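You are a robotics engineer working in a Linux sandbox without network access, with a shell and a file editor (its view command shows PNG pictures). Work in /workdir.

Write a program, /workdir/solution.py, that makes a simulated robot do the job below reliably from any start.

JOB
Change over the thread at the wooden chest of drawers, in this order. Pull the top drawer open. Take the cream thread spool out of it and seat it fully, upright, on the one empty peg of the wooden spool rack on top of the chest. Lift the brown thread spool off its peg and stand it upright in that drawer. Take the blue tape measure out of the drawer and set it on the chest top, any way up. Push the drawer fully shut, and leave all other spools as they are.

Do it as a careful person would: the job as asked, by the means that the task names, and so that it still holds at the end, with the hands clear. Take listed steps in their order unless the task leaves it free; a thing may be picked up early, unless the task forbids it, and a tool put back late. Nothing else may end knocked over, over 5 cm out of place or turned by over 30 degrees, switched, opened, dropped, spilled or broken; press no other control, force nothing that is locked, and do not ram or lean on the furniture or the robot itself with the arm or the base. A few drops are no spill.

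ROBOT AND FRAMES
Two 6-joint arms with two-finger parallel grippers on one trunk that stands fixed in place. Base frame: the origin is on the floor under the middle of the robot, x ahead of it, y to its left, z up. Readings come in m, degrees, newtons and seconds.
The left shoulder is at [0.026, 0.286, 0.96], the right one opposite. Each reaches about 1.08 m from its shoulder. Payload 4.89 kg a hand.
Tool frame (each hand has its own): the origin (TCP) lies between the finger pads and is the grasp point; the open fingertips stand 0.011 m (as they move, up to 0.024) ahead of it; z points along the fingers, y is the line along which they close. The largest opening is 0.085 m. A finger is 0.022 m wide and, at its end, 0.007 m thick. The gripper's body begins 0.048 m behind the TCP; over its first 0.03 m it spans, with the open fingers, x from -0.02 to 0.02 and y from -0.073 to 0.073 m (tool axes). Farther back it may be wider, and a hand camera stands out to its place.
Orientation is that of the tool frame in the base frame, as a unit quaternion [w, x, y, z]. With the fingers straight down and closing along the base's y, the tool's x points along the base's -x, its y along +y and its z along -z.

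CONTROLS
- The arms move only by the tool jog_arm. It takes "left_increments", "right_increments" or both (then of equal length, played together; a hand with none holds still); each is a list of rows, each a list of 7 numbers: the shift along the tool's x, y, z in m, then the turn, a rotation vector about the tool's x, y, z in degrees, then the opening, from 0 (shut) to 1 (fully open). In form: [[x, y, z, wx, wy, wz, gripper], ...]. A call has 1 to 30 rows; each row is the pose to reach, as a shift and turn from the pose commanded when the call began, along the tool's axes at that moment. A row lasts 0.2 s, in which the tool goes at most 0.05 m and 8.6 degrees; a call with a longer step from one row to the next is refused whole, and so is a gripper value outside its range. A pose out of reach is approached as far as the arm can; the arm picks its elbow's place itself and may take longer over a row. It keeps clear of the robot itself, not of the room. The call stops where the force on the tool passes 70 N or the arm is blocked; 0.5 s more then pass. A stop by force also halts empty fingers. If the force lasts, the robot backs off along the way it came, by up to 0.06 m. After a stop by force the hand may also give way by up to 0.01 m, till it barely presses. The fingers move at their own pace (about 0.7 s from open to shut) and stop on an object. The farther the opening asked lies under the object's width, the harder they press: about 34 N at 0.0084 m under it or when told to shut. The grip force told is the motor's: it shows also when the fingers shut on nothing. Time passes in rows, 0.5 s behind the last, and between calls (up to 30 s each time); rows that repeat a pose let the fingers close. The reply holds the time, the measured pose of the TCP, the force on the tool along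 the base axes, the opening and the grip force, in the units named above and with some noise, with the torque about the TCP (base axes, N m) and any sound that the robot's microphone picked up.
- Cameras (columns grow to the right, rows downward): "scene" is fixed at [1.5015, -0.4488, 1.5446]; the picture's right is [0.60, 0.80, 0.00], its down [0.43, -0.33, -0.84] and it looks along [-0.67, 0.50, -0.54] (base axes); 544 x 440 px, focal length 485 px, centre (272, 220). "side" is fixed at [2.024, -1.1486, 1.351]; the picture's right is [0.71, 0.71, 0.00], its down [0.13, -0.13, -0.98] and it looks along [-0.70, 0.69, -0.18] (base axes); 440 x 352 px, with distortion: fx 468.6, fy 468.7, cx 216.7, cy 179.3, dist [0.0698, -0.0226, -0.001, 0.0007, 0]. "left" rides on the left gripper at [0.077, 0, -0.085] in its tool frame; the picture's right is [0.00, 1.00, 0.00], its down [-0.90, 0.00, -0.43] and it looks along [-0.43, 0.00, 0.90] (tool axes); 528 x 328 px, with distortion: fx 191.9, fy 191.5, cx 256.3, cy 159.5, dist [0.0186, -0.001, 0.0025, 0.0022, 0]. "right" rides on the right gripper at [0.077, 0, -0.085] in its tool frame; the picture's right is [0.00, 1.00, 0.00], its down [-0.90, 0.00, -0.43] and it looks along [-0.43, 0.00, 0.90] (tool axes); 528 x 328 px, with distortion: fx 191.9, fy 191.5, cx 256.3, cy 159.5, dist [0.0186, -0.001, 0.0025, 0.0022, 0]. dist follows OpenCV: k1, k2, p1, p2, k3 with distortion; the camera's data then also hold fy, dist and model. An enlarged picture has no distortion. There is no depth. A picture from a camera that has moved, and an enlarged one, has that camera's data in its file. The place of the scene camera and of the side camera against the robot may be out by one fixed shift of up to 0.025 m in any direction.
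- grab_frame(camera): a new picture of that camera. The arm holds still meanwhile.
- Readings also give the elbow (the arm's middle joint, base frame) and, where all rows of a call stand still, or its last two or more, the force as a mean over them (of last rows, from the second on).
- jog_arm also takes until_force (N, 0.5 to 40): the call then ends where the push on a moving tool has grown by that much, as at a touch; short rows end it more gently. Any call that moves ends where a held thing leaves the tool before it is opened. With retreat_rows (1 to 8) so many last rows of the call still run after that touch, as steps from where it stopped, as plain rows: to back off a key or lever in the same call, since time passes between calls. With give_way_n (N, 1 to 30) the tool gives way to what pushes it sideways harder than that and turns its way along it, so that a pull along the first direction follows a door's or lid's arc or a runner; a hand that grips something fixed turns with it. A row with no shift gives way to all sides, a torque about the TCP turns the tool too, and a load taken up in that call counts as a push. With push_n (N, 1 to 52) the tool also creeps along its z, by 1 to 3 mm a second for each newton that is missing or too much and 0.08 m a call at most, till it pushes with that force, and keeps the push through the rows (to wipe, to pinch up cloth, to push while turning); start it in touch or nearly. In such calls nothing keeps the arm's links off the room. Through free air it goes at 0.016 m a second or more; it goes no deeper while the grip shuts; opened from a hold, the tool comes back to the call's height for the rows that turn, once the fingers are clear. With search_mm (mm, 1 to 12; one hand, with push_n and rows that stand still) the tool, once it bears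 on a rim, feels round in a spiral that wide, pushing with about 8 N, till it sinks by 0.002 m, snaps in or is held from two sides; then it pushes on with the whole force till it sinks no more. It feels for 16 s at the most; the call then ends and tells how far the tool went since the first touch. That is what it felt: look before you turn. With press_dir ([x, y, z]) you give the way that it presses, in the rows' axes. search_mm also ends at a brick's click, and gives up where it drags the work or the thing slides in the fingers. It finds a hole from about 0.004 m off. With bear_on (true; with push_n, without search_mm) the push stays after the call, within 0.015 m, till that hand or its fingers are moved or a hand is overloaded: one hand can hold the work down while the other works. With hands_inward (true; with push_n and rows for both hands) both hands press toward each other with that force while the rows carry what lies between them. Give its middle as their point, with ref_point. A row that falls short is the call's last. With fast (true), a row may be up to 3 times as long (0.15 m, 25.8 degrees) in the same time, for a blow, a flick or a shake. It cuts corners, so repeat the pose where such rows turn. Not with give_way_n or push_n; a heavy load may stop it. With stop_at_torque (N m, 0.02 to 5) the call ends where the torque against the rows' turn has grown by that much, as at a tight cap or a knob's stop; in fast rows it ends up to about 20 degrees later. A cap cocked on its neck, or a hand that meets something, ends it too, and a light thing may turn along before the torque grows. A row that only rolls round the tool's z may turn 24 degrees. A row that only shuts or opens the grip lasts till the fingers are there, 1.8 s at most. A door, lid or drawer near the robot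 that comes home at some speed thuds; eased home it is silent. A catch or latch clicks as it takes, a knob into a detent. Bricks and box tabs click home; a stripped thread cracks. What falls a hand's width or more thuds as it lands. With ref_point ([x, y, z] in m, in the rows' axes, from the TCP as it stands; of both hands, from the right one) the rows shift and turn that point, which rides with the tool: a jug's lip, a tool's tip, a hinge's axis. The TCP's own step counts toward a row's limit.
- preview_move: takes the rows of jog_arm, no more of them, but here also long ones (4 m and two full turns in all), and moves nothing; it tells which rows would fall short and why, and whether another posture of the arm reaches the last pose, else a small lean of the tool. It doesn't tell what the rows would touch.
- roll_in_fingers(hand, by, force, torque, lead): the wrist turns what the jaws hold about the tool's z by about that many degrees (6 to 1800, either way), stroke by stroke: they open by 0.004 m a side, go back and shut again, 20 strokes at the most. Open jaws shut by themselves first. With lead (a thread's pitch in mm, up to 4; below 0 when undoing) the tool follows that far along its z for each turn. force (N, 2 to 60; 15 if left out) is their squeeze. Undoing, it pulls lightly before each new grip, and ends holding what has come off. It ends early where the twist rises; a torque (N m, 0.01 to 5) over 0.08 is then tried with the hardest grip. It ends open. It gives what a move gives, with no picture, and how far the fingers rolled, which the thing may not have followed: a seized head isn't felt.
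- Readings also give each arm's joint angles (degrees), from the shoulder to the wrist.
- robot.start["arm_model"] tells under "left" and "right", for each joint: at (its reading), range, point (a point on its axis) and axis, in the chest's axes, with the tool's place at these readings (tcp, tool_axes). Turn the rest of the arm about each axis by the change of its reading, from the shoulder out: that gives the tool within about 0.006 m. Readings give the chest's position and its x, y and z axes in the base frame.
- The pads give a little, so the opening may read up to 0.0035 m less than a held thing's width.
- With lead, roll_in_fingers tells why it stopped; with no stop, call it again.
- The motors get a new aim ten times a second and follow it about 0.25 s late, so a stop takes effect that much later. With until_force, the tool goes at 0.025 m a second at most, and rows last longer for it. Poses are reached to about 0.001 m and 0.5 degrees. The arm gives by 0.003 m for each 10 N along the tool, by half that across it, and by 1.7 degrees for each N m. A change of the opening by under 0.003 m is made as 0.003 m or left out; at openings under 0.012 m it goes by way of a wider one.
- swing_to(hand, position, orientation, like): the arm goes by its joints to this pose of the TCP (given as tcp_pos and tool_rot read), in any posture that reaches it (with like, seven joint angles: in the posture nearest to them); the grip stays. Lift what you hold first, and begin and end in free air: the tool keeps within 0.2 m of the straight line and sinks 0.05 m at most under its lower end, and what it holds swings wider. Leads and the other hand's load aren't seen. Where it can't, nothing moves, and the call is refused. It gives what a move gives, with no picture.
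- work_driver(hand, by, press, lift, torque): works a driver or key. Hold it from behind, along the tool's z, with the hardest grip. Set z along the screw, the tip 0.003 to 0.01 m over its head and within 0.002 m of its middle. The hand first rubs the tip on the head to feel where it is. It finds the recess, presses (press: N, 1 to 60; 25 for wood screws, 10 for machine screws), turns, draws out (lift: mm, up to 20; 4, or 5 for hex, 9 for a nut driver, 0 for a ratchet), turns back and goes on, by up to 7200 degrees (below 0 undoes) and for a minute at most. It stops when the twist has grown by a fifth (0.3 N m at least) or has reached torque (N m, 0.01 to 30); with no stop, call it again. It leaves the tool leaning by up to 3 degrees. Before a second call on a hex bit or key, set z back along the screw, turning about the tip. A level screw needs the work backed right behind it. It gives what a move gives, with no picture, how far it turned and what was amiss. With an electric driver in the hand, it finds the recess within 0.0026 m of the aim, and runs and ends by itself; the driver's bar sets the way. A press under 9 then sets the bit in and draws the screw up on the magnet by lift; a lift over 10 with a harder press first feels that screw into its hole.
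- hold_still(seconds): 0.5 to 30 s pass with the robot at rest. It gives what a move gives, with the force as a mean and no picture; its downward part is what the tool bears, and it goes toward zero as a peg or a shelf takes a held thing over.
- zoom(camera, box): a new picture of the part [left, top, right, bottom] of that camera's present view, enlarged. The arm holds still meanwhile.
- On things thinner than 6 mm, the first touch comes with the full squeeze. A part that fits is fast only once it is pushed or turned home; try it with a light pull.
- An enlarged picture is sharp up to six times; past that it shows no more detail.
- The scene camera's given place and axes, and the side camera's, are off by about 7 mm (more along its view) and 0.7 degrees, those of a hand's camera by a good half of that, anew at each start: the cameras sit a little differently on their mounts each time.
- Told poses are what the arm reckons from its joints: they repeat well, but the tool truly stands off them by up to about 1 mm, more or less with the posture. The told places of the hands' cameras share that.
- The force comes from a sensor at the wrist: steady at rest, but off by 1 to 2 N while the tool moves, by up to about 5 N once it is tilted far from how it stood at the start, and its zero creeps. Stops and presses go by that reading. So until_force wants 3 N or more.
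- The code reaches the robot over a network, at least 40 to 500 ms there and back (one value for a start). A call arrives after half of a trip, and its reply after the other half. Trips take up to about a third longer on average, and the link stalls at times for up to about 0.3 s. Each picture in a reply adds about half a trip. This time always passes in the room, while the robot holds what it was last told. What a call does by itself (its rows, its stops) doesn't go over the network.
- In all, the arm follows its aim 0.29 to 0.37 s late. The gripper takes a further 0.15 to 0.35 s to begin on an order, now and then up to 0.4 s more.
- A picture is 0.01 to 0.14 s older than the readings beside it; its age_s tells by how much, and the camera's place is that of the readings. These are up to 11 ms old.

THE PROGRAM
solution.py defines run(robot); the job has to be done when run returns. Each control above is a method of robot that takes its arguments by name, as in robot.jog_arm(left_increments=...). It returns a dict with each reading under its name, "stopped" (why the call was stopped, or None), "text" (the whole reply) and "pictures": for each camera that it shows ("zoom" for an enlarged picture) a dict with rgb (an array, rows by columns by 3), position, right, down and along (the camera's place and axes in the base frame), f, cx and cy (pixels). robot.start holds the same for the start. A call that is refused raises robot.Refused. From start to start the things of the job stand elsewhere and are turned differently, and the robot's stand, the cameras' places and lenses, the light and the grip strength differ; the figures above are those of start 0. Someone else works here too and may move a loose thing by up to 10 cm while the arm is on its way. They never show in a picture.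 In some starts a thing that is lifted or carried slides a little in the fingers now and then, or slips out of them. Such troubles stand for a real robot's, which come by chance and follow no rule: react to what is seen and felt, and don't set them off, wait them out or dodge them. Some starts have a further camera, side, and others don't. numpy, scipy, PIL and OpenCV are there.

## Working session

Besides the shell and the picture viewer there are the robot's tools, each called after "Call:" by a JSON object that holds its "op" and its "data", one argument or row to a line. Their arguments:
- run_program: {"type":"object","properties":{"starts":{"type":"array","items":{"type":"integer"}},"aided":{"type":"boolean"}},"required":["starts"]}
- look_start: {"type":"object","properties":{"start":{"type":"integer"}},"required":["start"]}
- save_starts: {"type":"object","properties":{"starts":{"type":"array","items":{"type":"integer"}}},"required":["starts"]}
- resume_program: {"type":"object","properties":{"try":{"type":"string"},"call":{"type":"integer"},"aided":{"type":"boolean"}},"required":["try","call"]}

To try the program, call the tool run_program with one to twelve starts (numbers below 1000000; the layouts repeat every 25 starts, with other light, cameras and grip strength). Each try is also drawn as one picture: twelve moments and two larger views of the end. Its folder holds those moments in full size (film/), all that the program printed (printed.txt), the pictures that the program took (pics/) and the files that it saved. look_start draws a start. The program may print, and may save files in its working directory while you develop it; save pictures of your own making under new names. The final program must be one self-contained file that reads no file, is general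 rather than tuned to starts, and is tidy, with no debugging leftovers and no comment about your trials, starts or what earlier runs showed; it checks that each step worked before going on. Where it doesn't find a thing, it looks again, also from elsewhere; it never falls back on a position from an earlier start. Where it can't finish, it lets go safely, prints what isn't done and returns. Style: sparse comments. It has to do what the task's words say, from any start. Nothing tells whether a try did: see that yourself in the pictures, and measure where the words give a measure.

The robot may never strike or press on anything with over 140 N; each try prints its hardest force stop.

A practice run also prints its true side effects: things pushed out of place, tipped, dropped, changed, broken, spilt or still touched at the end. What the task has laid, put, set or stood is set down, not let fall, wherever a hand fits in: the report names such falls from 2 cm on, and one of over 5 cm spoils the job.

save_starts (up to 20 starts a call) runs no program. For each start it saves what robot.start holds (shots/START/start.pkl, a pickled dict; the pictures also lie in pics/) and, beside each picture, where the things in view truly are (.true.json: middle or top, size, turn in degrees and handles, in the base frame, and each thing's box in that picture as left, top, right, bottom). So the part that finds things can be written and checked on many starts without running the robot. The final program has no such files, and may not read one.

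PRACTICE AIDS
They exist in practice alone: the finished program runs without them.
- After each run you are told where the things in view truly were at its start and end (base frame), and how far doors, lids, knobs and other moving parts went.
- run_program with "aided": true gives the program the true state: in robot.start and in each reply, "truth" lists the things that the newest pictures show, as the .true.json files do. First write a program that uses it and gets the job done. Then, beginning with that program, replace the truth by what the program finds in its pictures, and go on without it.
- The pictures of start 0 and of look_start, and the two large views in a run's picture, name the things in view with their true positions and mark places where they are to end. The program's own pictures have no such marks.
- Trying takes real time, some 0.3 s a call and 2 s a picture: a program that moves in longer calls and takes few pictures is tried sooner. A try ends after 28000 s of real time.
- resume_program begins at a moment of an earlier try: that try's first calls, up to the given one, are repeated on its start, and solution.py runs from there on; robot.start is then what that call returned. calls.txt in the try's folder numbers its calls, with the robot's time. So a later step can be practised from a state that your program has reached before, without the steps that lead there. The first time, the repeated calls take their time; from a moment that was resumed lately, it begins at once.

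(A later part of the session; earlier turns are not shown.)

```bash
cd /workdir; sed -n 330,740p src/g_job.py
```

```text
        for level in (self.drawer(), self.top()):
            self.survey(level)
            for thing in self.loose[level.z]:
                if thing.yaw is not None and not thing.lying:
                    return thing
        raise Trouble("the tape measure was not found")

    def see_again(self, thing):
        """The thing as it shows from close by; None if it is not about there."""
        view, near = self.look_at(halo(thing.middle, 0.05)), Area(thing.foot, 0.06)
        if thing.yaw is None:
            tops = find_discs(view, Area(thing.top, 0.03))
            return next(filter(thing.same, (upright(top - UP * thing.length, thing.length, thing.colour)
                                            for top in tops)), None)
        if thing.lying:
            now = find_lying([view], near, thing.colour, thing.length)
        else:
            now = find_tape([view], near, [thing.flat])
        return now and now.turned_like(thing)

    def check_around(self, foot):
        """Makes sure that nothing unknown has come to stand near this spot of the drawer."""
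        view, near = self.look_at(halo(foot, 0.09)), Area(foot, 0.09)
        known = gather(self.loose[FLOOR_Z], Solids())
        for point in [spool.middle for spool in find_spools([view], near)] + [dark_blue_patch(view, near)]:
            if point is not None and known.distance(point[None]) > 0.015:
                dbg("unknown", point)
                raise Trouble("something in the drawer has been moved")


class Handler(Scout):
    """Takes things and sets them down. A goal is a method that tells spots, and a bonus for each spot and heading."""

    def __init__(self, robot):
        super().__init__(robot)
        self.held, self.way_back, self.fallen = None, None, False

    def headings(self, bonus):
        return self.chest.yaw + np.tile(np.linspace(0, 2 * math.pi, bonus.shape[1], endpoint=False), len(bonus))

    def onto_peg(self, *_):
        """The empty peg; headings at which the fingers would hide the rack from the camera count less."""
        spot = self.peg(self.free_peg)
        bearing = math.atan2(*(self.rack.origin - spot)[1::-1])
        return spot[None], -3.0 * (np.cos(self.headings(np.zeros((1, 72))) - bearing) < -0.5)[None]

    def free_floor(self, arm, thing, area=None):
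        need = thing.size[:2].max() / 2 + 0.024
        spots = (area or self.open_part().raised(0, -need - 0.007)).points(0.02)
        room = gather(self.loose[FLOOR_Z], Solids()).distance(spots + UP * 0.02, need + 0.032)
        return spread(arm, spots[room > need], 60 * room[room > need])

    def bare_top(self, arm, _):
        spots, room = bare_spots(self.overviews + self.survey_rack(), self.top())
        room = np.minimum(room, self.solids().distance(spots + UP * 0.04) + 0.02)
        return spread(arm, spots[room > 0.036], 150 * np.minimum(room[room > 0.036], 0.055))

    def anywhere(self, arm, thing):
        spots, bonus = map(np.concatenate, zip(self.free_floor(arm, thing), self.bare_top(arm, thing)))
        return spots, bonus - 7 * (spots[:, 2:] > RIM_Z)

    def room_to_raise(self, arm, spool):
        """Where and how a spool may be laid so that the hand can stand it up."""
        spots, bonus = self.anywhere(arm, spool)
        feet, solids, merits = np.repeat(spots, bonus.shape[1], 0), self.solids(), []
        for grip, rot in spool.raising_holds(self.headings(bonus)):
            taking = self.descent(arm, grip, grip.tcp(feet + UP * SPOOL_R, rot), rot, rise_over(feet), solids)
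            merits.append(taking + self.best_place(arm, grip, spots, bonus, solids)[0])
        return spots, bonus + np.max(merits, 0).reshape(bonus.shape)

    def descent(self, arm, grip, pos, rot, way, solids):
        """The merit of each straight way from pos + way to pos."""
        way = np.broadcast_to(way, pos.shape)
        loaded_from = 0.25 if way[:, :2].any() else 1
        room = np.where(arm.kin.solve(pos + way, rot)[2] > 0.08, 1.0, -1.0)
        for share in (0, 1, 0.45, 0.25, 0.7, 0.1):
            ok, load = room > 0.001, grip.balls if share >= loaded_from else NO_LOAD
            if ok.any():
                here = arm.clearance(pos[ok] + way[ok] * share, rot[ok], solids, grip.opening, load)
                room[ok] = np.minimum(room[ok], here)
        seen = self.in_sight(pos + way + rot @ arm.mount[0], pos + rot @ grip.middle + UP * grip.thing.size[2] / 2)
        return merit(room) - 0.7 * arm.effort(pos, rot) - 4 * ~seen

    def best_place(self, arm, grip, spots, bonus, solids):
        """The merit, the spot and the attitude of the best way to set a thing down."""
        if not len(spots):
            return -np.inf, None, None
        feet, rot = np.repeat(spots, bonus.shape[1], 0), grip.attitudes(self.headings(bonus))
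        score = self.descent(arm, grip, grip.standing(feet, rot), rot, rise_over(feet), solids) + bonus.ravel()
        return score.max(), feet[score.argmax()], rot[score.argmax()]

    def plan(self, thing, holds, goal):
        """The arm, the grip, the attitude and the way in that suit both the thing and its goal."""
        solids, rise = self.solids(thing), rise_over(thing.foot)
        places = {arm: goal(arm, holds[0][0].thing) for arm in self.arms}
        for slanted in (False, True):
            picks, plans = [], []
            for arm, (grip, rot) in itertools.product(self.arms, holds):
                way = rot[:, :, 2] / rot[:, 2:, 2] * rise[2] if slanted else np.tile(rise, (len(rot), 1))
                score = self.descent(arm, grip, grip.tcp(thing.middle, rot), rot, way, solids)
                best = score.argmax()
                picks.append((score[best] - grip.cost - 1.5 * (arm.eye_error is None), arm, grip, rot[best], way[best]))
            for score, arm, grip, rot, way in sorted(picks, key=lambda pick: -pick[0]):
                if np.isfinite(score) and len(plans) < (40 if len(places[arm][0]) == 1 else 4):
                    score += self.best_place(arm, grip, *places[arm], solids)[0]
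                    plans += [(score, arm, grip, rot, way)] * bool(np.isfinite(score))
            if plans:
                dbg("plan", *[(p[0], p[1].name, p[2].lean, p[2].middle, p[3][:, 2] @ self.chest.axes, slanted) for p in [max(plans, key=lambda plan: plan[0])]])
                return max(plans, key=lambda plan: plan[0])[1:]
            if thing.foot[2] > RIM_Z:
                break
        raise OutOfReach("it is out of the hands' reach")

    def approach(self, thing, goal, holds):
        """Brings a hand over the thing, and plans anew where the close view of it does not suit the plan."""
        for _ in range(3):
            arm, grip, rot, way = self.plan(thing, holds(thing), goal)
            self.use(arm)
            self.survey_rack()
            arm.fingers(grip.opening)
            arm.travel(grip.tcp(thing.middle, rot) + way, rot, self.solids())
            now = self.see_again(thing) if self.in_sight(arm.pos + rot @ arm.mount[0], thing.top) else thing
            dbg("again", thing, now)
            if now is None:
                break
            agreed = np.linalg.norm(now.foot - thing.foot) < 0.007 and abs(now.turn_from(thing)) < 0.25
            now = thing.halfway_to(now) if agreed else now
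            rots = np.array([rot, rotm(UP * now.turn_from(thing)) @ rot])
            planned, left = self.descent(arm, grip, grip.tcp([thing.middle, now.middle], rots), rots, way,
                                         self.solids(thing))
            if now.yaw is not None:
                self.forget(thing)
                self.note(now)
            if agreed and left > 2 * planned - 3:
                return now, grip, rots[1], way
            thing = now
        raise Trouble("it is no longer where it was")

    def pick(self, thing, goal, holds=Thing.holds):
        thing, grip, rot, way = self.approach(thing, goal, holds)
        arm, pos = self.arm, grip.tcp(thing.middle, rot)
        if thing.foot[2] < RIM_Z:
            self.check_around(thing.foot)
        self.way_back = grip.opening, pos + way
        arm.line(pos + way * (thing.top[2] + 0.036 - pos[2]) / way[2], rot)
        if arm.line(pos, rot, step=0.005, until_force=4) and np.linalg.norm(arm.pos - pos) > 0.004:
            raise Trouble("the hand met something on its way down")
        grip.middle = grip.middle + (pos - arm.pos) @ rot * (1, 0, 1)
        arm.fingers(thing.size.min() - 0.012)
        dbg("gripped", arm.gap, arm.read("contact_force"), arm.pos - pos)
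        if not arm.opening + 0.004 < arm.gap < grip.width + 0.006:
            raise Trouble("the fingers missed it")
        self.held, arm.load = grip, grip.balls
        self.forget(thing)
        self.back_off()
        self.check_hold()

    def holding(self):
        return self.held is not None and self.arm.gap > self.arm.opening + 0.004

    def check_hold(self):
        if not self.holding():
            raise Trouble("it slipped out of the fingers")

    def back_off(self):
        way_back, self.way_back = self.way_back, None
        if way_back:
            self.arm.line(way_back[1], step=0.015)

    def let_go(self):
        if self.way_back:
            self.arm.fingers(self.way_back[0])
        self.held, self.arm.load = None, NO_LOAD
        self.back_off()

    def bring(self, goal):
        """Carries the held thing over the best spot of the goal."""
        arm, grip = self.arm, self.held
        score, spot, rot = self.best_place(arm, grip, *goal(arm, grip.thing), self.solids())
        if not np.isfinite(score):
            raise Trouble("there is no place for it in reach")
        dbg("bring", self.chest.local(spot), score, rot[:, 2] @ self.chest.axes)
        arm.travel(grip.standing(spot, rot) + rise_over(spot), rot, self.solids())
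        self.check_hold()
        self.way_back = grip.opening, arm.pos
        return spot, rot

    def lower(self, spot, rot, stages):
        """Goes down by stages, ever more gently, till the held thing bears; tells how far above the spot that was."""
        arm, pos = self.arm, self.held.standing(spot, rot)
        arm.line(pos + UP * stages[0], rot)
        for height in (*stages[1:], -0.01):
            if arm.line(pos + UP * height, rot, step=0.003, until_force=4):
                break
        self.check_hold()
        dbg("lowered", arm.pos - pos, arm.read("contact_force"))
        return arm.pos[2] - pos[2]

    def set_down(self, goal):
        spot, rot = self.bring(goal)
        if spot[2] < RIM_Z:
            self.check_around(spot)
        if not -0.008 < self.lower(spot, rot, [0.03]) < 0.02:
            raise Trouble("it did not come to rest where it should")
        placed = self.held.left_at(spot, rot)
        self.let_go()
        now = self.see_again(placed)
        dbg("placed", placed, now)
        if now is None or not now.same(placed):
            raise Trouble("it does not stand where it was set down")
        self.note(now)
        return now

    def move(self, thing, goal, holds=Thing.holds):
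        self.pick(thing, goal, holds)
        return self.set_down(goal)

    def stand_up(self, spool):
        """Stands a fallen spool up; where the hand has no room for that, it is first laid elsewhere."""
        if not spool.lying:
            return spool
        spool = self.tell_ends(spool)
        try:
            return self.move(spool, self.anywhere, Thing.raising_holds)
        except OutOfReach:
            spool = self.move(spool, self.room_to_raise)
        return self.move(self.tell_ends(spool), self.anywhere, Thing.raising_holds)


class Job(Handler):
    def take_knob(self, goal):
        """Grips the knob that suits the whole way of the drawer best."""
        stations = np.linspace(self.out, goal, 4)
        scenes = [gather([*self.racked.values(), *self.loose[TOP_Z]], self.furniture(out)) for out in stations]
        slews, leans = np.array([0, -10, 10, -20, 20]), (45, 55, 62, 70, 78)
        rot, inward, options = attitudes(self.chest.yaw + np.radians(90 + slews), leans), self.chest.axes[:, 1], []
        for arm, side in itertools.product(self.arms, (-1, 1)):
            rooms = [arm.clearance(self.knob(side, out) - inward * 0.007 - back * rot[:, :, 2], rot, solids, 0.06)
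                     + 0.01 * (back == 0) for out, solids in zip(stations, scenes) for back in (0, 0.08)]
            score = merit(np.min(rooms, 0) - 0.004) - 0.1 * np.repeat(np.abs(slews), len(leans))
            options.append((score.max() - 0.3 * (arm is not self.arm), arm, side, rot[score.argmax()]))
        score, arm, side, rot = max(options, key=lambda option: option[0])
        dbg("knob", np.array([o[0] for o in options]), arm.name, side, rot[:, 2] @ self.chest.axes)
        if not np.isfinite(score):
            raise Trouble("no knob is in reach")
        self.use(arm)
        knob = self.knob(side, self.out)
        arm.fingers(0.06)
        arm.travel(knob - inward * 0.007 - 0.08 * rot[:, 2], rot, self.solids())
        offset = knob_offset(arm.look(), self.chest, knob)
        dbg("knob offset", offset)
        if offset is None or abs(offset) > 0.012:
            raise Trouble("the knob is not where it should be")
        self.way_back = 0.06, arm.pos
        if arm.line(knob - inward * 0.007, rot, until_force=8):
            raise Trouble("the hand met something on its way to the knob")
        arm.fingers(KNOB_WIDTH - 0.012)
        if abs(arm.gap - KNOB_WIDTH) > 0.005:
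            raise Trouble("the knob was missed")

    def slide_drawer(self, goal):
        """Draws the drawer out or pushes it in, and eases it against its stop."""
        self.take_knob(goal)
        arm, rot, outward = self.arm, self.arm.rot, -self.chest.axes[:, 1]
        shut, way = arm.pos - outward * self.out, outward if goal else -outward
        end, to_stop, stuck = shut + outward * goal, goal in (0, TRAVEL), False
        try:
            if abs(goal - self.out) > 0.012:
                stuck = arm.line(end - way * 0.008 * to_stop, rot, step=0.006, until_force=30, give_way_n=10)
            if to_stop and not stuck:
                drag = -arm.read("contact_force") @ way
                arm.line(end + way * 0.011, rot, step=0.001, until_force=float(np.clip(25 - drag, 12, 25)))
        finally:
            self.out = float(np.clip(dot(arm.pos - shut, outward), 0, TRAVEL))
            self.way_back, self.loose[FLOOR_Z] = (0.06, arm.pos - 0.08 * rot[:, 2]), []
        dbg("slid", dot(arm.pos - shut, outward))
        if abs(arm.gap - KNOB_WIDTH) > 0.006 or abs(self.out - goal) > (0.008 if goal else 0.001):
            raise Trouble("the drawer did not go all the way")
        self.let_go()

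    def open_drawer(self):
        """Opens the drawer all the way, or as far as the robot's own beam leaves room."""
        beam, outs = Solids(), np.linspace(0, TRAVEL, 70)
        beam.box(*BEAM)
        fronts = np.array([self.chest.area((FRONT_U, 0), BEAM[0][2], v=FRONT_V - out).points(0.02) for out in outs])
        self.slide_drawer(outs[np.minimum.accumulate(beam.distance(fronts).min(1)) > 0.004].max(initial=0.0))

    def seated(self):
        spool = self.racked.get(self.free_peg)
        return spool is not None and np.linalg.norm(spool.foot - self.peg(self.free_peg)) < 0.004

    def seat_cream(self):
        self.survey_rack()
        if self.seated():
            return
        cream = self.search_spool(CREAM)
        self.reels = self.reels or [it for it in self.loose[FLOOR_Z] if it.yaw is None and not it.same(cream)]
        self.pick(self.stand_up(cream), self.onto_peg)
        rot = self.bring(self.onto_peg)[1]
        view = self.arm.look()
        tops = find_discs(view, self.rack.area(np.add(RACK_HALF, 0.03), RACK_Z + SPOOL_H))
        expected = sum(view.shows(halo(spool.top, 0.008)).all() for spool in self.racked.values())
        pegs = pegs_under(self.rack, tops)
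        dbg("rack again", self.rack, settle_rack(self.rack, tops), pegs, expected)
        if np.sum(pegs >= 0) < min(3, expected / 2) or self.free_peg in pegs:
            raise Trouble("the rack is not as it was")
        surveyed = self.peg(self.free_peg)
        self.rack = settle_rack(self.rack, tops)
        spot = self.peg(self.free_peg)
        if np.linalg.norm(spot - surveyed) < 0.008:
            spot = (spot + surveyed) / 2
        above = self.lower(spot, rot, [PEG_H + 0.016, PEG_H + 0.006])
        if above > 0.02:
            self.arm.feel_in(-UP)
            above = self.arm.pos[2] - self.held.standing(spot, rot)[2]
            dbg("felt", self.arm.pos - self.held.standing(spot, rot))
        if above > 0.02:
            raise Trouble("the spool did not go down the peg")
        self.let_go()
        self.racked[self.free_peg] = Thing(spot)
        del self.fresh["rack"]
        self.survey_rack(len(PEGS))
        dbg("seated", self.racked[self.free_peg].foot - self.peg(self.free_peg))
        if not self.seated():
            raise Trouble("the spool is not down on its peg")

    def stow(self, spool):
        standing = self.stand_up(spool)
        if not spool.lying or standing.foot[2] > RIM_Z:
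            self.move(standing, self.free_floor)

    def stow_brown(self):
        self.survey(self.drawer())
        self.survey_rack()
        brown = self.racked.get(self.brown_peg) or self.search_spool(BROWN)
        self.stow(brown)

    def lay_out_tape(self):
        self.move(self.search_tape(), self.bare_top)

    def tidy_drawer(self):
        """Stands up again, or puts back, what a falling thing has upset in the drawer."""
        if not self.fallen:
            return
        brown = self.search_spool(BROWN)
        if brown.lying or brown.foot[2] > RIM_Z:
            self.stow(brown)
        for reel in self.reels:
            if reel.colour is not None and not any(reel.same(thing, 0.04) for thing in self.loose[FLOOR_Z]):
                dbg("strayed", reel)
                strayed = self.stand_up(self.search_spool(reel.colour, REEL_H))
                self.move(strayed, functools.partial(self.free_floor, area=Area(reel.foot, 0.02)))

    def shut_drawer(self):
        self.slide_drawer(0.0)

    def stand_clear(self):
        self.use(None)

    def free_hand(self):
        """Brings the hand into free air; what it still holds is set down first."""
        if self.held:
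            self.link.call("hold_still", seconds=1.5)
        if self.holding():
            self.back_off()
            self.survey(self.drawer())
            self.set_down(self.anywhere)
            self.fresh.clear()
        elif self.arm:
            self.fallen |= self.held is not None
            self.let_go()

    def attempt(self, step, tries=6):
        """Tries a step till it works; after a trouble, everything is looked at anew, and from other places."""
        self.looked = []
        for _ in range(tries):
            try:
                self.free_hand()
                step()
                return True
            except (Trouble, ValueError, IndexError, cv2.error) as trouble:
                print(f"{step.__name__.replace('_', ' ')}: {trouble}")
                dbg("TROUBLE", trouble, "" if isinstance(trouble, Trouble) else traceback.format_exc())
                self.fresh.clear()
        return False


def run(robot):
    job = Job(robot)
    steps = [(job.find_chest, "find the chest"),
             (job.find_pegs, "find the empty peg and the brown spool"),
             (job.open_drawer, "open the top drawer"),
             (job.seat_cream, "seat the cream spool"),
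             (job.stow_brown, "stand the brown spool in the drawer"),
             (job.lay_out_tape, "set the tape measure on the top"),
             (job.tidy_drawer, "put right what a fall may have upset in the drawer"),
             (job.shut_drawer, "shut the drawer")]
    undone, stuck = [], False
    for step, words in steps:
        if stuck or not job.attempt(step):
            undone.append(words)
            stuck = stuck or step != job.tidy_drawer
    if not job.attempt(job.stand_clear, 3):
        undone.append("take the hands clear")
    print("Not done: " + "; ".join(undone) if undone else "Done.")
```

```bash
cd /workdir; cat lib.py ed.py build.py src/z_debug.py; cat e7.py; ls runs/025_start114 runs/025_start114/pics | head -60
```

```text
import glob,pickle,json,time
for _f in ('0_const','a_kin','b_view','c_world','d_chest','e_things','f_arm','g_job'):
    try: _s=open(f'/workdir/src/{_f}.py').read()
    except FileNotFoundError: continue
    exec(compile(_s,_f,'exec'))
def dbg(*a): pass
from mont import mont,save
np.set_printoptions(precision=4,suppress=True,linewidth=200)
def truth(s):
    T={}
    for f in glob.glob(f'/workdir/shots/{s}/pics/*.true.json'):
        for t in json.load(open(f))['things']: T[t['name']]=t
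    return T
def true_chest(s):
    t=truth(s%25)['notions chest top']; return Frame(*t['top'][:2],math.radians(t['yaw']))
def start(s): return pickle.load(open(f'/workdir/shots/{s}/start.pkl','rb'))
STARTS=sorted(int(d.split('/')[-1]) for d in glob.glob('/workdir/shots/*'))
def wrap(a): return (a+math.pi)%(2*math.pi)-math.pi

def views(run):
    out=[]
    for d in pickle.load(open(f'/workdir/runs/{run}/views.pkl','rb')):
        v=View.__new__(View); v.tint=np.array([1,.97,.88]); v.corrected=d['eye'] is not None; v.__dict__.update(d['view']); v.info=d; out.append(v)
    return out
class Stub:
    def __init__(s,st): s.start=st
def fake_job(s,out=0.0):
    j=Job(Stub(start(s))); j.chest=true_chest(s); j.rack=Frame(*j.chest.at(-.25,-.085,0)[:2],j.chest.yaw)
    j.racked={k:Thing(j.peg(k)) for k in range(1,10)}; j.out=out; j.arm=j.arms[0]; j.free_peg=0; j.brown_peg=9
    return j
import glob
def _find(a):
    fs=[p for p in sorted(glob.glob('/workdir/src/*.py')) if a in open(p).read() and 'z_debug' not in p]
    assert len(fs)==1,(fs,a); return fs[0]
def sub(a,b,n=1):
    p=_find(a); s=open(p).read(); assert s.count(a)==n,(a,s.count(a)); open(p,'w').write(s.replace(a,b))
def between(a,b,new):
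    p=_find(a); s=open(p).read(); assert s.count(a)==1,a; i=s.index(a); j=s.index(b,i); open(p,'w').write(s[:i]+new+s[j:])
import sys,re,pickle,numpy as np
files=['0_const','a_kin','b_view','c_world','d_chest','e_things','f_arm','g_job']
s=''.join(open(f'/workdir/src/{f}.py').read() for f in files)
mode=sys.argv[1] if len(sys.argv)>1 else 'dev'
if mode=='final':
    s=re.sub(r'(?m)^ *dbg\(.*\n','',s)
else:
    F=[]
    for k,v in (eval(sys.argv[2]) if len(sys.argv)>2 else {}).items():
        st=pickle.load(open(f'/workdir/shots/{k}/start.pkl','rb'))
        F.append((list(map(float,[*st['left_tcp_pos'],*st['right_tcp_pos']])),v))
    assert len({tuple(f[0]) for f in F})==len(F),'keys clash'
    s+=f"\nFAULTS = {F}\n"+open('/workdir/src/z_debug.py').read()
compile(s,'solution','exec')
open('/workdir/solution.py','w').write(s); print(len(s.splitlines()),'lines')


import pickle, time, traceback
np.set_printoptions(precision=4, suppress=True, linewidth=220)
_LOG = open("log.txt", "w"); _VIEWS = []; _JOB = [None]; _T0 = time.time()
def _fmt(a):
    if isinstance(a, Frame): return f"F({a.origin[0]:.4f},{a.origin[1]:.4f},{math.degrees(a.yaw):.2f})"
    if isinstance(a, Thing): return f"T({a.foot},h{a.size[2]:.4f}" + (f",yaw{math.degrees(a.yaw):.1f}" if a.yaw is not None else "") + (f",c{np.round(a.colour,2)}" if a.colour is not None else "") + ")"
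    if isinstance(a, dict) and a and isinstance(next(iter(a.values())), Thing): return "".join(f"\n    {k}: {_fmt(v)}" for k, v in a.items())
    if isinstance(a, list) and a and isinstance(a[0], Thing): return "".join(f"\n    {_fmt(v)}" for v in a)
    if isinstance(a, tuple): return " ".join(map(_fmt, a))
    if isinstance(a, float): return f"{a:.4f}"
    return str(a)
def dbg(*a):
    if a[0] == "view":
        view, arm = a[1:]
        _VIEWS.append(dict(view=view.__dict__, arm=arm.name, pos=arm.pos, rot=arm.rot, gap=arm.gap, truth=arm.link.readings.get("truth"), eye=arm.eye_error, out=_JOB[0].out))
        a = (" view", len(_VIEWS) - 1, round(view.focal[0]))
    r = _JOB[0].link.readings if _JOB[0] else {}
    print(f"[{_N[0]} {r.get('clock', 0):.0f} {time.time() - _T0:.0f}]", *map(_fmt, a), file=_LOG, flush=True)
_N = [0]
_init, _call, _run = Job.__init__, Link.call, run
_FAULTS = []
def _new_init(self, robot):
    _init(self, robot); _JOB[0] = self
    for key, faults in FAULTS:
        if np.allclose(key, np.r_[robot.start["left_tcp_pos"], robot.start["right_tcp_pos"]], atol=2e-4): _FAULTS.extend(faults)
def _new_call(self, control, **k):
    _N[0] += 1
    return _call(self, control, **k)
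_bring, _lower = Handler.bring, Handler.lower
def _what(job):
    t = job.held.thing
    return "tape" if t.colour is None and t.yaw is not None else "cream" if t.colour is not None and t.colour[1] > 0.4 else "brown"
def _new_bring(self, goal):
    if _FAULTS and _FAULTS[0][0] == _what(self):
        _, u, v, z = _FAULTS.pop(0)
        arm = self.arm; spot = self.chest.at(u, v, z); solids = self.solids()
        rot = attitudes(np.radians(np.arange(0, 360, 10)), [self.held.lean]); pos = self.held.standing(spot, rot)
        score = merit(arm.clearance(pos, rot, solids, 0.06)) - arm.effort(pos, rot)
        arm.travel(pos[score.argmax()], rot[score.argmax()], solids)
        arm.line(arm.pos, rotm(arm.rot[:, 1] * 0.3) @ arm.rot)
        was = arm.opening; arm.fingers(self.held.opening); arm.fingers(was)
        dbg("INJECTED drop", spot); raise Trouble("injected drop")
    return _bring(self, goal)
def _new_lower(self, spot, rot, stages):
    if _FAULTS and _FAULTS[0][0] == "peg" and len(stages) > 1:
        spot = spot + self.chest.axes @ np.array([*_FAULTS.pop(0)[1:], 0]); dbg("INJECTED offset")
    return _lower(self, spot, rot, stages)
Job.__init__, Link.call, Handler.bring, Handler.lower = _new_init, _new_call, _new_bring, _new_lower
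def run(robot):
    try:
        _run(robot)
    except Exception:
        print(traceback.format_exc()[-900:]); print(traceback.format_exc(), file=_LOG, flush=True)
    finally:
        pickle.dump(_VIEWS, open("views.pkl", "wb"))
from ed import *
sub('''        self.vantage(self.chest.area((0.55, 0.2), TOP_Z + 0.5, v=-0.2), self.top().points(0.1), [])
''','''        points = np.r_[self.top().points(0.1), rack.area(RACK_HALF, RACK_Z).points(0.05) if rack else np.zeros((0, 3))]
        self.vantage(self.chest.area((0.55, 0.2), TOP_Z + 0.5, v=-0.2), points, [])
''')
runs/025_start114:
calls.txt
film
film.png
log.txt
pics
printed.txt
solution.py
views.pkl

runs/025_start114/pics:
000_left.json
000_left.png
000_right.json
000_right.png
000_scene.json
000_scene.png
000_side.json
000_side.png
001_scene.json
001_scene.png
004_left.json
004_left.png
005_zoom.json
005_zoom.png
006_zoom.json
006_zoom.png
009_scene.json
009_scene.png
015_left.json
015_left.png
016_zoom.json
016_zoom.png
017_zoom.json
017_zoom.png
021_scene.json
021_scene.png
024_left.json
024_left.png
025_zoom.json
025_zoom.png
026_zoom.json
026_zoom.png
029_scene.json
029_scene.png
033_left.json
033_left.png
034_zoom.json
034_zoom.png
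036_zoom.json
036_zoom.png
039_left.json
039_left.png
040_zoom.json
040_zoom.png
043_left.json
043_left.png
044_zoom.json
044_zoom.png
048_left.json
```

```bash
cd /workdir; sed -n 80,200p runs/025_start114/log.txt | cut -c1-200; cat runs/025_start114/printed.txt
```

```text
[37 109 205]  route left 1 [0.05   0.0486]
[38 119 213]  jog left 21 [0.412  0.3818 1.2798] [ 0.  -0.3  0.3] 0.0853 {} None
[39 121 215]  jog right 1 [ 0.3876 -0.0229  1.2153] [ 0.  -0.5  0.7] 0.0603 {} None
[39 121 217]  route right 2 [0.0484 0.05  ]
[40 126 223]  jog right 14 [ 0.6592 -0.2389  1.0534] [-3.9 -4.3 17.7] 0.0611 {} None
[41 129 229]  jog right 14 [ 0.7181 -0.3865  0.9681] [-1.7  6.7  7.3] 0.0712 {} stopped in row 9 (right hand): the force on the tool passed its limit at 94 N (the readings are from after the stop); th
[41 129 229] TROUBLE the right arm was stopped: stopped in row 9 (right hand): the force on the tool passed its limit at 94 N (the readings are from after the stop); the commanded pose is now the meas
[41 129 230] knob [   -inf    -inf    -inf -2.4537] right 1 [-0.      0.8192 -0.5736]
[41 129 230]  route right 1 [0.05 0.05]
[42 131 232]  jog right 8 [ 0.7279 -0.3893  0.9702] [4.6 2.6 8.7] 0.0608 {} stopped in row 4 (right hand): the force on the tool passed its limit at 89 N (the readings are from after the stop); the co
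[42 131 232] TROUBLE the right arm was stopped: stopped in row 4 (right hand): the force on the tool passed its limit at 89 N (the readings are from after the stop); the commanded pose is now the meas
[42 131 233] knob [   -inf    -inf    -inf -2.4537] right 1 [-0.      0.8192 -0.5736]
[42 131 233]  route right 1 [0.05 0.05]
[43 133 235]  jog right 7 [ 0.7442 -0.3924  0.9613] [ 4.6 -1.3  4.9] 0.0720 {} stopped in row 4 (right hand): the force on the tool passed its limit at 85 N (the readings are from after the stop); the
[43 133 235] TROUBLE the right arm was stopped: stopped in row 4 (right hand): the force on the tool passed its limit at 85 N (the readings are from after the stop); the commanded pose is now the meas
[43 133 236] knob [   -inf    -inf    -inf -2.4537] right 1 [-0.      0.8192 -0.5736]
[43 133 236]  route right 1 [0.05 0.05]
[44 136 240]  jog right 6 [ 0.7609 -0.3897  0.9461] [ 2.8 -0.3  6. ] 0.0645 {} stopped in row 4 (right hand): the arm was blocked (forearm on something outside); the commanded pose is now the measured
[44 136 240] TROUBLE the right arm was stopped: stopped in row 4 (right hand): the arm was blocked (forearm on something outside); the commanded pose is now the measured one 
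[44 136 240] knob [   -inf    -inf    -inf -2.4537] right 1 [-0.      0.8192 -0.5736]
[44 136 240]  route right 1 [0.05 0.05]
[45 138 242]  jog right 5 [ 0.7661 -0.3915  0.9519] [0.1 0.1 4.7] 0.0645 {} stopped in row 3 (right hand): the arm was blocked (forearm on something outside); the commanded pose is now the measured on
[45 138 242] TROUBLE the right arm was stopped: stopped in row 3 (right hand): the arm was blocked (forearm on something outside); the commanded pose is now the measured one 
[45 138 242] knob [   -inf    -inf    -inf -2.4537] right 1 [-0.      0.8192 -0.5736]
[45 138 242]  route right 1 [0.05 0.05]
[46 139 245]  jog right 5 [ 0.7711 -0.3919  0.9568] [-0.9 -0.7  3.5] 0.0640 {} stopped in row 3 (right hand): the arm was blocked (forearm on something outside); the commanded pose is now the measured
[46 139 245] TROUBLE the right arm was stopped: stopped in row 3 (right hand): the arm was blocked (forearm on something outside); the commanded pose is now the measured one 
[46 139 245]  route right 1 [0.05   0.0483]
[47 145 251]  jog right 22 [ 0.3871 -0.0231  1.2127] [-0.1  0.   0.5] 0.0603 {} None
find chest: no clear way for the left arm
find chest: there is no place to look from
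find chest: no clear way for the left arm
open drawer: the right arm was stopped: stopped in row 9 (right hand): the force on the tool passed its limit at 94 N (the readings are from after the stop); the commanded pose is now the measured one
open drawer: the right arm was stopped: stopped in row 4 (right hand): the force on the tool passed its limit at 89 N (the readings are from after the stop); the commanded pose is now the measured one
open drawer: the right arm was stopped: stopped in row 4 (right hand): the force on the tool passed its limit at 85 N (the readings are from after the stop); the commanded pose is now the measured one
open drawer: the right arm was stopped: stopped in row 4 (right hand): the arm was blocked (forearm on something outside); the commanded pose is now the measured one
open drawer: the right arm was stopped: stopped in row 3 (right hand): the arm was blocked (forearm on something outside); the commanded pose is now the measured one
open drawer: the right arm was stopped: stopped in row 3 (right hand): the arm was blocked (forearm on something outside); the commanded pose is now the measured one
Not done: open the top drawer; seat the cream spool; stand the brown spool in the drawer; set the tape measure on the top; put right what a fall may have upset in the drawer; shut the drawer
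```

View /workdir/runs/025_start114/film.png

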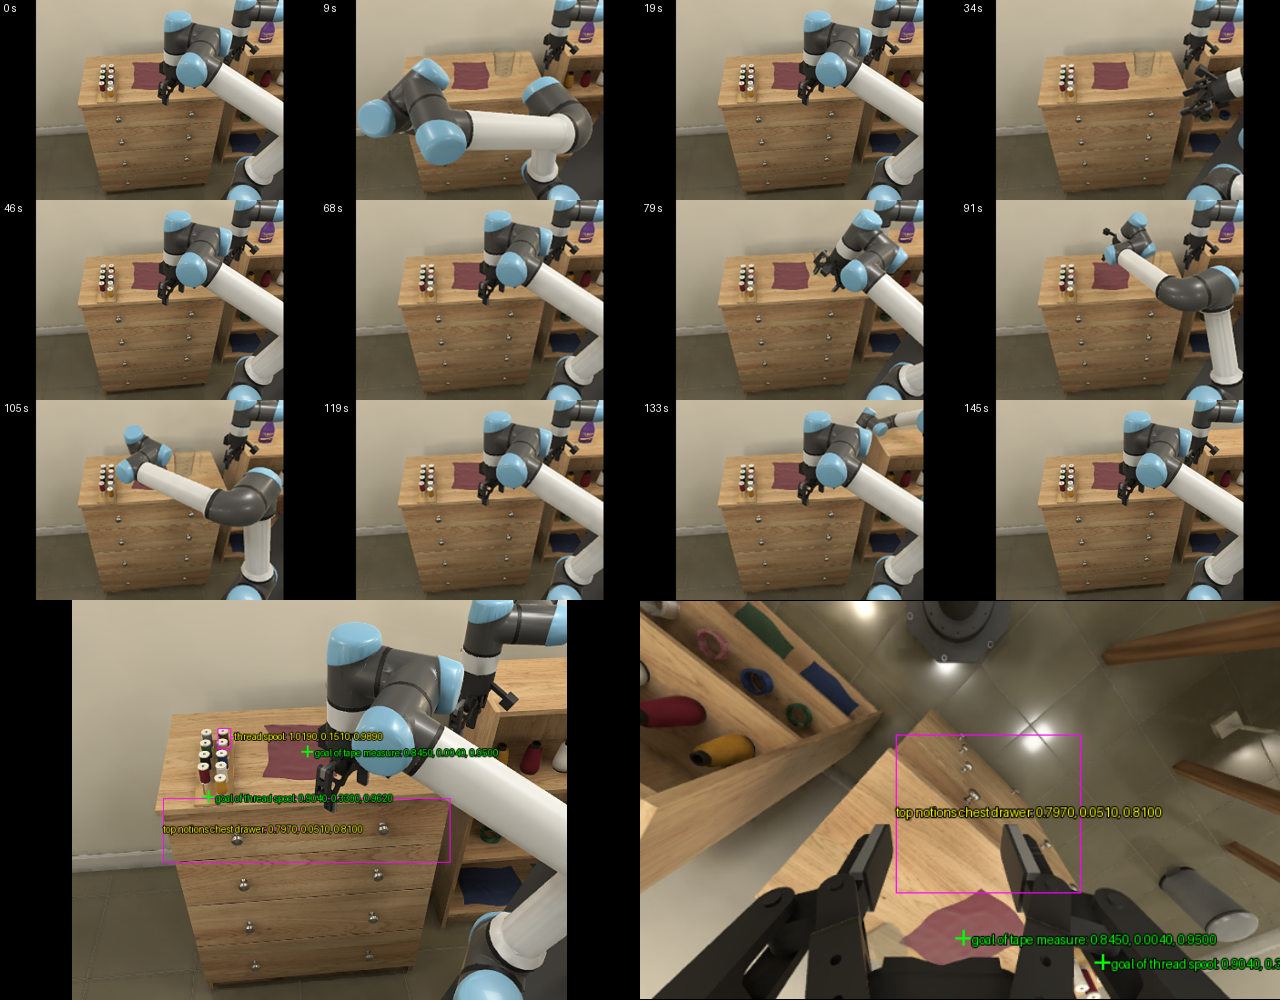

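View /workdir/runs/025_start114/pics/000_scene.png

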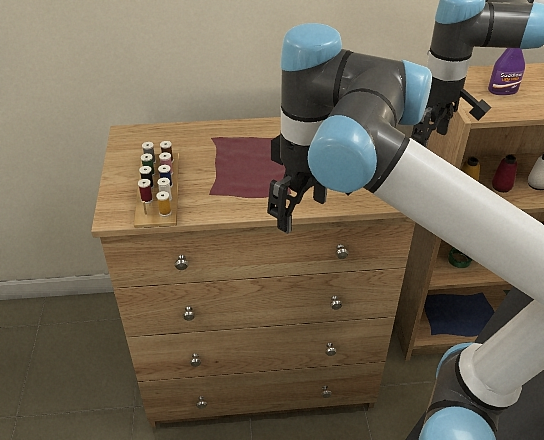

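Call:
{"op": "save_starts", "data": {
  "starts": [112,113,114,115,116,117,118,119,120,121,122,123,100,101,102,103,104,105,106,107]
}}

```text
shots/112: start.pkl, pics/000_scene.true.json, pics/000_right.true.json, pics/000_left.true.json, pics/000_side.true.json
shots/113: start.pkl, pics/000_scene.true.json, pics/000_right.true.json, pics/000_left.true.json, pics/000_side.true.json
shots/114: start.pkl, pics/000_scene.true.json, pics/000_right.true.json, pics/000_left.true.json, pics/000_side.true.json
shots/115: start.pkl, pics/000_scene.true.json, pics/000_right.true.json, pics/000_left.true.json, pics/000_side.true.json
shots/116: start.pkl, pics/000_scene.true.json, pics/000_right.true.json, pics/000_left.true.json, pics/000_side.true.json
shots/117: start.pkl, pics/000_scene.true.json, pics/000_right.true.json, pics/000_left.true.json, pics/000_side.true.json
shots/118: start.pkl, pics/000_scene.true.json, pics/000_right.true.json, pics/000_left.true.json, pics/000_side.true.json
shots/119: start.pkl, pics/000_scene.true.json, pics/000_right.true.json, pics/000_left.true.json, pics/000_side.true.json
shots/120: start.pkl, pics/000_scene.true.json, pics/000_right.true.json, pics/000_left.true.json, pics/000_side.true.json
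shots/121: start.pkl, pics/000_scene.true.json, pics/000_right.true.json, pics/000_left.true.json, pics/000_side.true.json
shots/122: start.pkl, pics/000_scene.true.json, pics/000_right.true.json, pics/000_left.true.json, pics/000_side.true.json
shots/123: start.pkl, pics/000_scene.true.json, pics/000_right.true.json, pics/000_left.true.json, pics/000_side.true.json
shots/100: start.pkl, pics/000_scene.true.json, pics/000_right.true.json, pics/000_left.true.json, pics/000_side.true.json
shots/101: start.pkl, pics/000_scene.true.json, pics/000_right.true.json, pics/000_left.true.json, pics/000_side.true.json
shots/102: start.pkl, pics/000_scene.true.json, pics/000_right.true.json, pics/000_left.true.json, pics/000_side.true.json
shots/103: start.pkl, pics/000_scene.true.json, pics/000_right.true.json, pics/000_left.true.json, pics/000_side.true.json
shots/104: start.pkl, pics/000_scene.true.json, pics/000_right.true.json, pics/000_left.true.json, pics/000_side.true.json
shots/105: start.pkl, pics/000_scene.true.json, pics/000_right.true.json, pics/000_left.true.json, pics/000_side.true.json
shots/106: start.pkl, pics/000_scene.true.json, pics/000_right.true.json, pics/000_left.true.json, pics/000_side.true.json
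shots/107: start.pkl, pics/000_scene.true.json, pics/000_right.true.json, pics/000_left.true.json, pics/000_side.true.json
```

Call:
{"op": "save_starts", "data": {
  "starts": [1000,1001,1002,1003,1004,1005,1006,1007,1008,1009,1010,1011,1012,1013,1014,1015,1016,1017,1018,1019]
}}

```text
shots/1000: start.pkl, pics/000_scene.true.json, pics/000_right.true.json, pics/000_left.true.json, pics/000_side.true.json
shots/1001: start.pkl, pics/000_scene.true.json, pics/000_right.true.json, pics/000_left.true.json, pics/000_side.true.json
shots/1002: start.pkl, pics/000_scene.true.json, pics/000_right.true.json, pics/000_left.true.json, pics/000_side.true.json
shots/1003: start.pkl, pics/000_scene.true.json, pics/000_right.true.json, pics/000_left.true.json, pics/000_side.true.json
shots/1004: start.pkl, pics/000_scene.true.json, pics/000_right.true.json, pics/000_left.true.json, pics/000_side.true.json
shots/1005: start.pkl, pics/000_scene.true.json, pics/000_right.true.json, pics/000_left.true.json, pics/000_side.true.json
shots/1006: start.pkl, pics/000_scene.true.json, pics/000_right.true.json, pics/000_left.true.json, pics/000_side.true.json
shots/1007: start.pkl, pics/000_scene.true.json, pics/000_right.true.json, pics/000_left.true.json, pics/000_side.true.json
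shots/1008: start.pkl, pics/000_scene.true.json, pics/000_right.true.json, pics/000_left.true.json, pics/000_side.true.json
shots/1009: start.pkl, pics/000_scene.true.json, pics/000_right.true.json, pics/000_left.true.json, pics/000_side.true.json
shots/1010: start.pkl, pics/000_scene.true.json, pics/000_right.true.json, pics/000_left.true.json, pics/000_side.true.json
shots/1011: start.pkl, pics/000_scene.true.json, pics/000_right.true.json, pics/000_left.true.json, pics/000_side.true.json
shots/1012: start.pkl, pics/000_scene.true.json, pics/000_right.true.json, pics/000_left.true.json, pics/000_side.true.json
shots/1013: start.pkl, pics/000_scene.true.json, pics/000_right.true.json, pics/000_left.true.json, pics/000_side.true.json
shots/1014: start.pkl, pics/000_scene.true.json, pics/000_right.true.json, pics/000_left.true.json, pics/000_side.true.json
shots/1015: start.pkl, pics/000_scene.true.json, pics/000_right.true.json, pics/000_left.true.json, pics/000_side.true.json
shots/1016: start.pkl, pics/000_scene.true.json, pics/000_right.true.json, pics/000_left.true.json, pics/000_side.true.json
shots/1017: start.pkl, pics/000_scene.true.json, pics/000_right.true.json, pics/000_left.true.json, pics/000_side.true.json
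shots/1018: start.pkl, pics/000_scene.true.json, pics/000_right.true.json, pics/000_left.true.json, pics/000_side.true.json
shots/1019: start.pkl, pics/000_scene.true.json, pics/000_right.true.json, pics/000_left.true.json, pics/000_side.true.json
```

Call:
{"op": "save_starts", "data": {
  "starts": [1020,1021,1022,1023,1024,1025,1026,1027,1028,1029,1030,1031,1032,1033,1034,1035,1036,1037,1038,1039]
}}

```text
shots/1020: start.pkl, pics/000_scene.true.json, pics/000_right.true.json, pics/000_left.true.json, pics/000_side.true.json
shots/1021: start.pkl, pics/000_scene.true.json, pics/000_right.true.json, pics/000_left.true.json, pics/000_side.true.json
shots/1022: start.pkl, pics/000_scene.true.json, pics/000_right.true.json, pics/000_left.true.json, pics/000_side.true.json
shots/1023: start.pkl, pics/000_scene.true.json, pics/000_right.true.json, pics/000_left.true.json, pics/000_side.true.json
shots/1024: start.pkl, pics/000_scene.true.json, pics/000_right.true.json, pics/000_left.true.json, pics/000_side.true.json
shots/1025: start.pkl, pics/000_scene.true.json, pics/000_right.true.json, pics/000_left.true.json, pics/000_side.true.json
shots/1026: start.pkl, pics/000_scene.true.json, pics/000_right.true.json, pics/000_left.true.json, pics/000_side.true.json
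shots/1027: start.pkl, pics/000_scene.true.json, pics/000_right.true.json, pics/000_left.true.json, pics/000_side.true.json
shots/1028: start.pkl, pics/000_scene.true.json, pics/000_right.true.json, pics/000_left.true.json, pics/000_side.true.json
shots/1029: start.pkl, pics/000_scene.true.json, pics/000_right.true.json, pics/000_left.true.json, pics/000_side.true.json
shots/1030: start.pkl, pics/000_scene.true.json, pics/000_right.true.json, pics/000_left.true.json, pics/000_side.true.json
shots/1031: start.pkl, pics/000_scene.true.json, pics/000_right.true.json, pics/000_left.true.json, pics/000_side.true.json
shots/1032: start.pkl, pics/000_scene.true.json, pics/000_right.true.json, pics/000_left.true.json, pics/000_side.true.json
shots/1033: start.pkl, pics/000_scene.true.json, pics/000_right.true.json, pics/000_left.true.json, pics/000_side.true.json
shots/1034: start.pkl, pics/000_scene.true.json, pics/000_right.true.json, pics/000_left.true.json, pics/000_side.true.json
shots/1035: start.pkl, pics/000_scene.true.json, pics/000_right.true.json, pics/000_left.true.json, pics/000_side.true.json
shots/1036: start.pkl, pics/000_scene.true.json, pics/000_right.true.json, pics/000_left.true.json, pics/000_side.true.json
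shots/1037: start.pkl, pics/000_scene.true.json, pics/000_right.true.json, pics/000_left.true.json, pics/000_side.true.json
shots/1038: start.pkl, pics/000_scene.true.json, pics/000_right.true.json, pics/000_left.true.json, pics/000_side.true.json
shots/1039: start.pkl, pics/000_scene.true.json, pics/000_right.true.json, pics/000_left.true.json, pics/000_side.true.json
```

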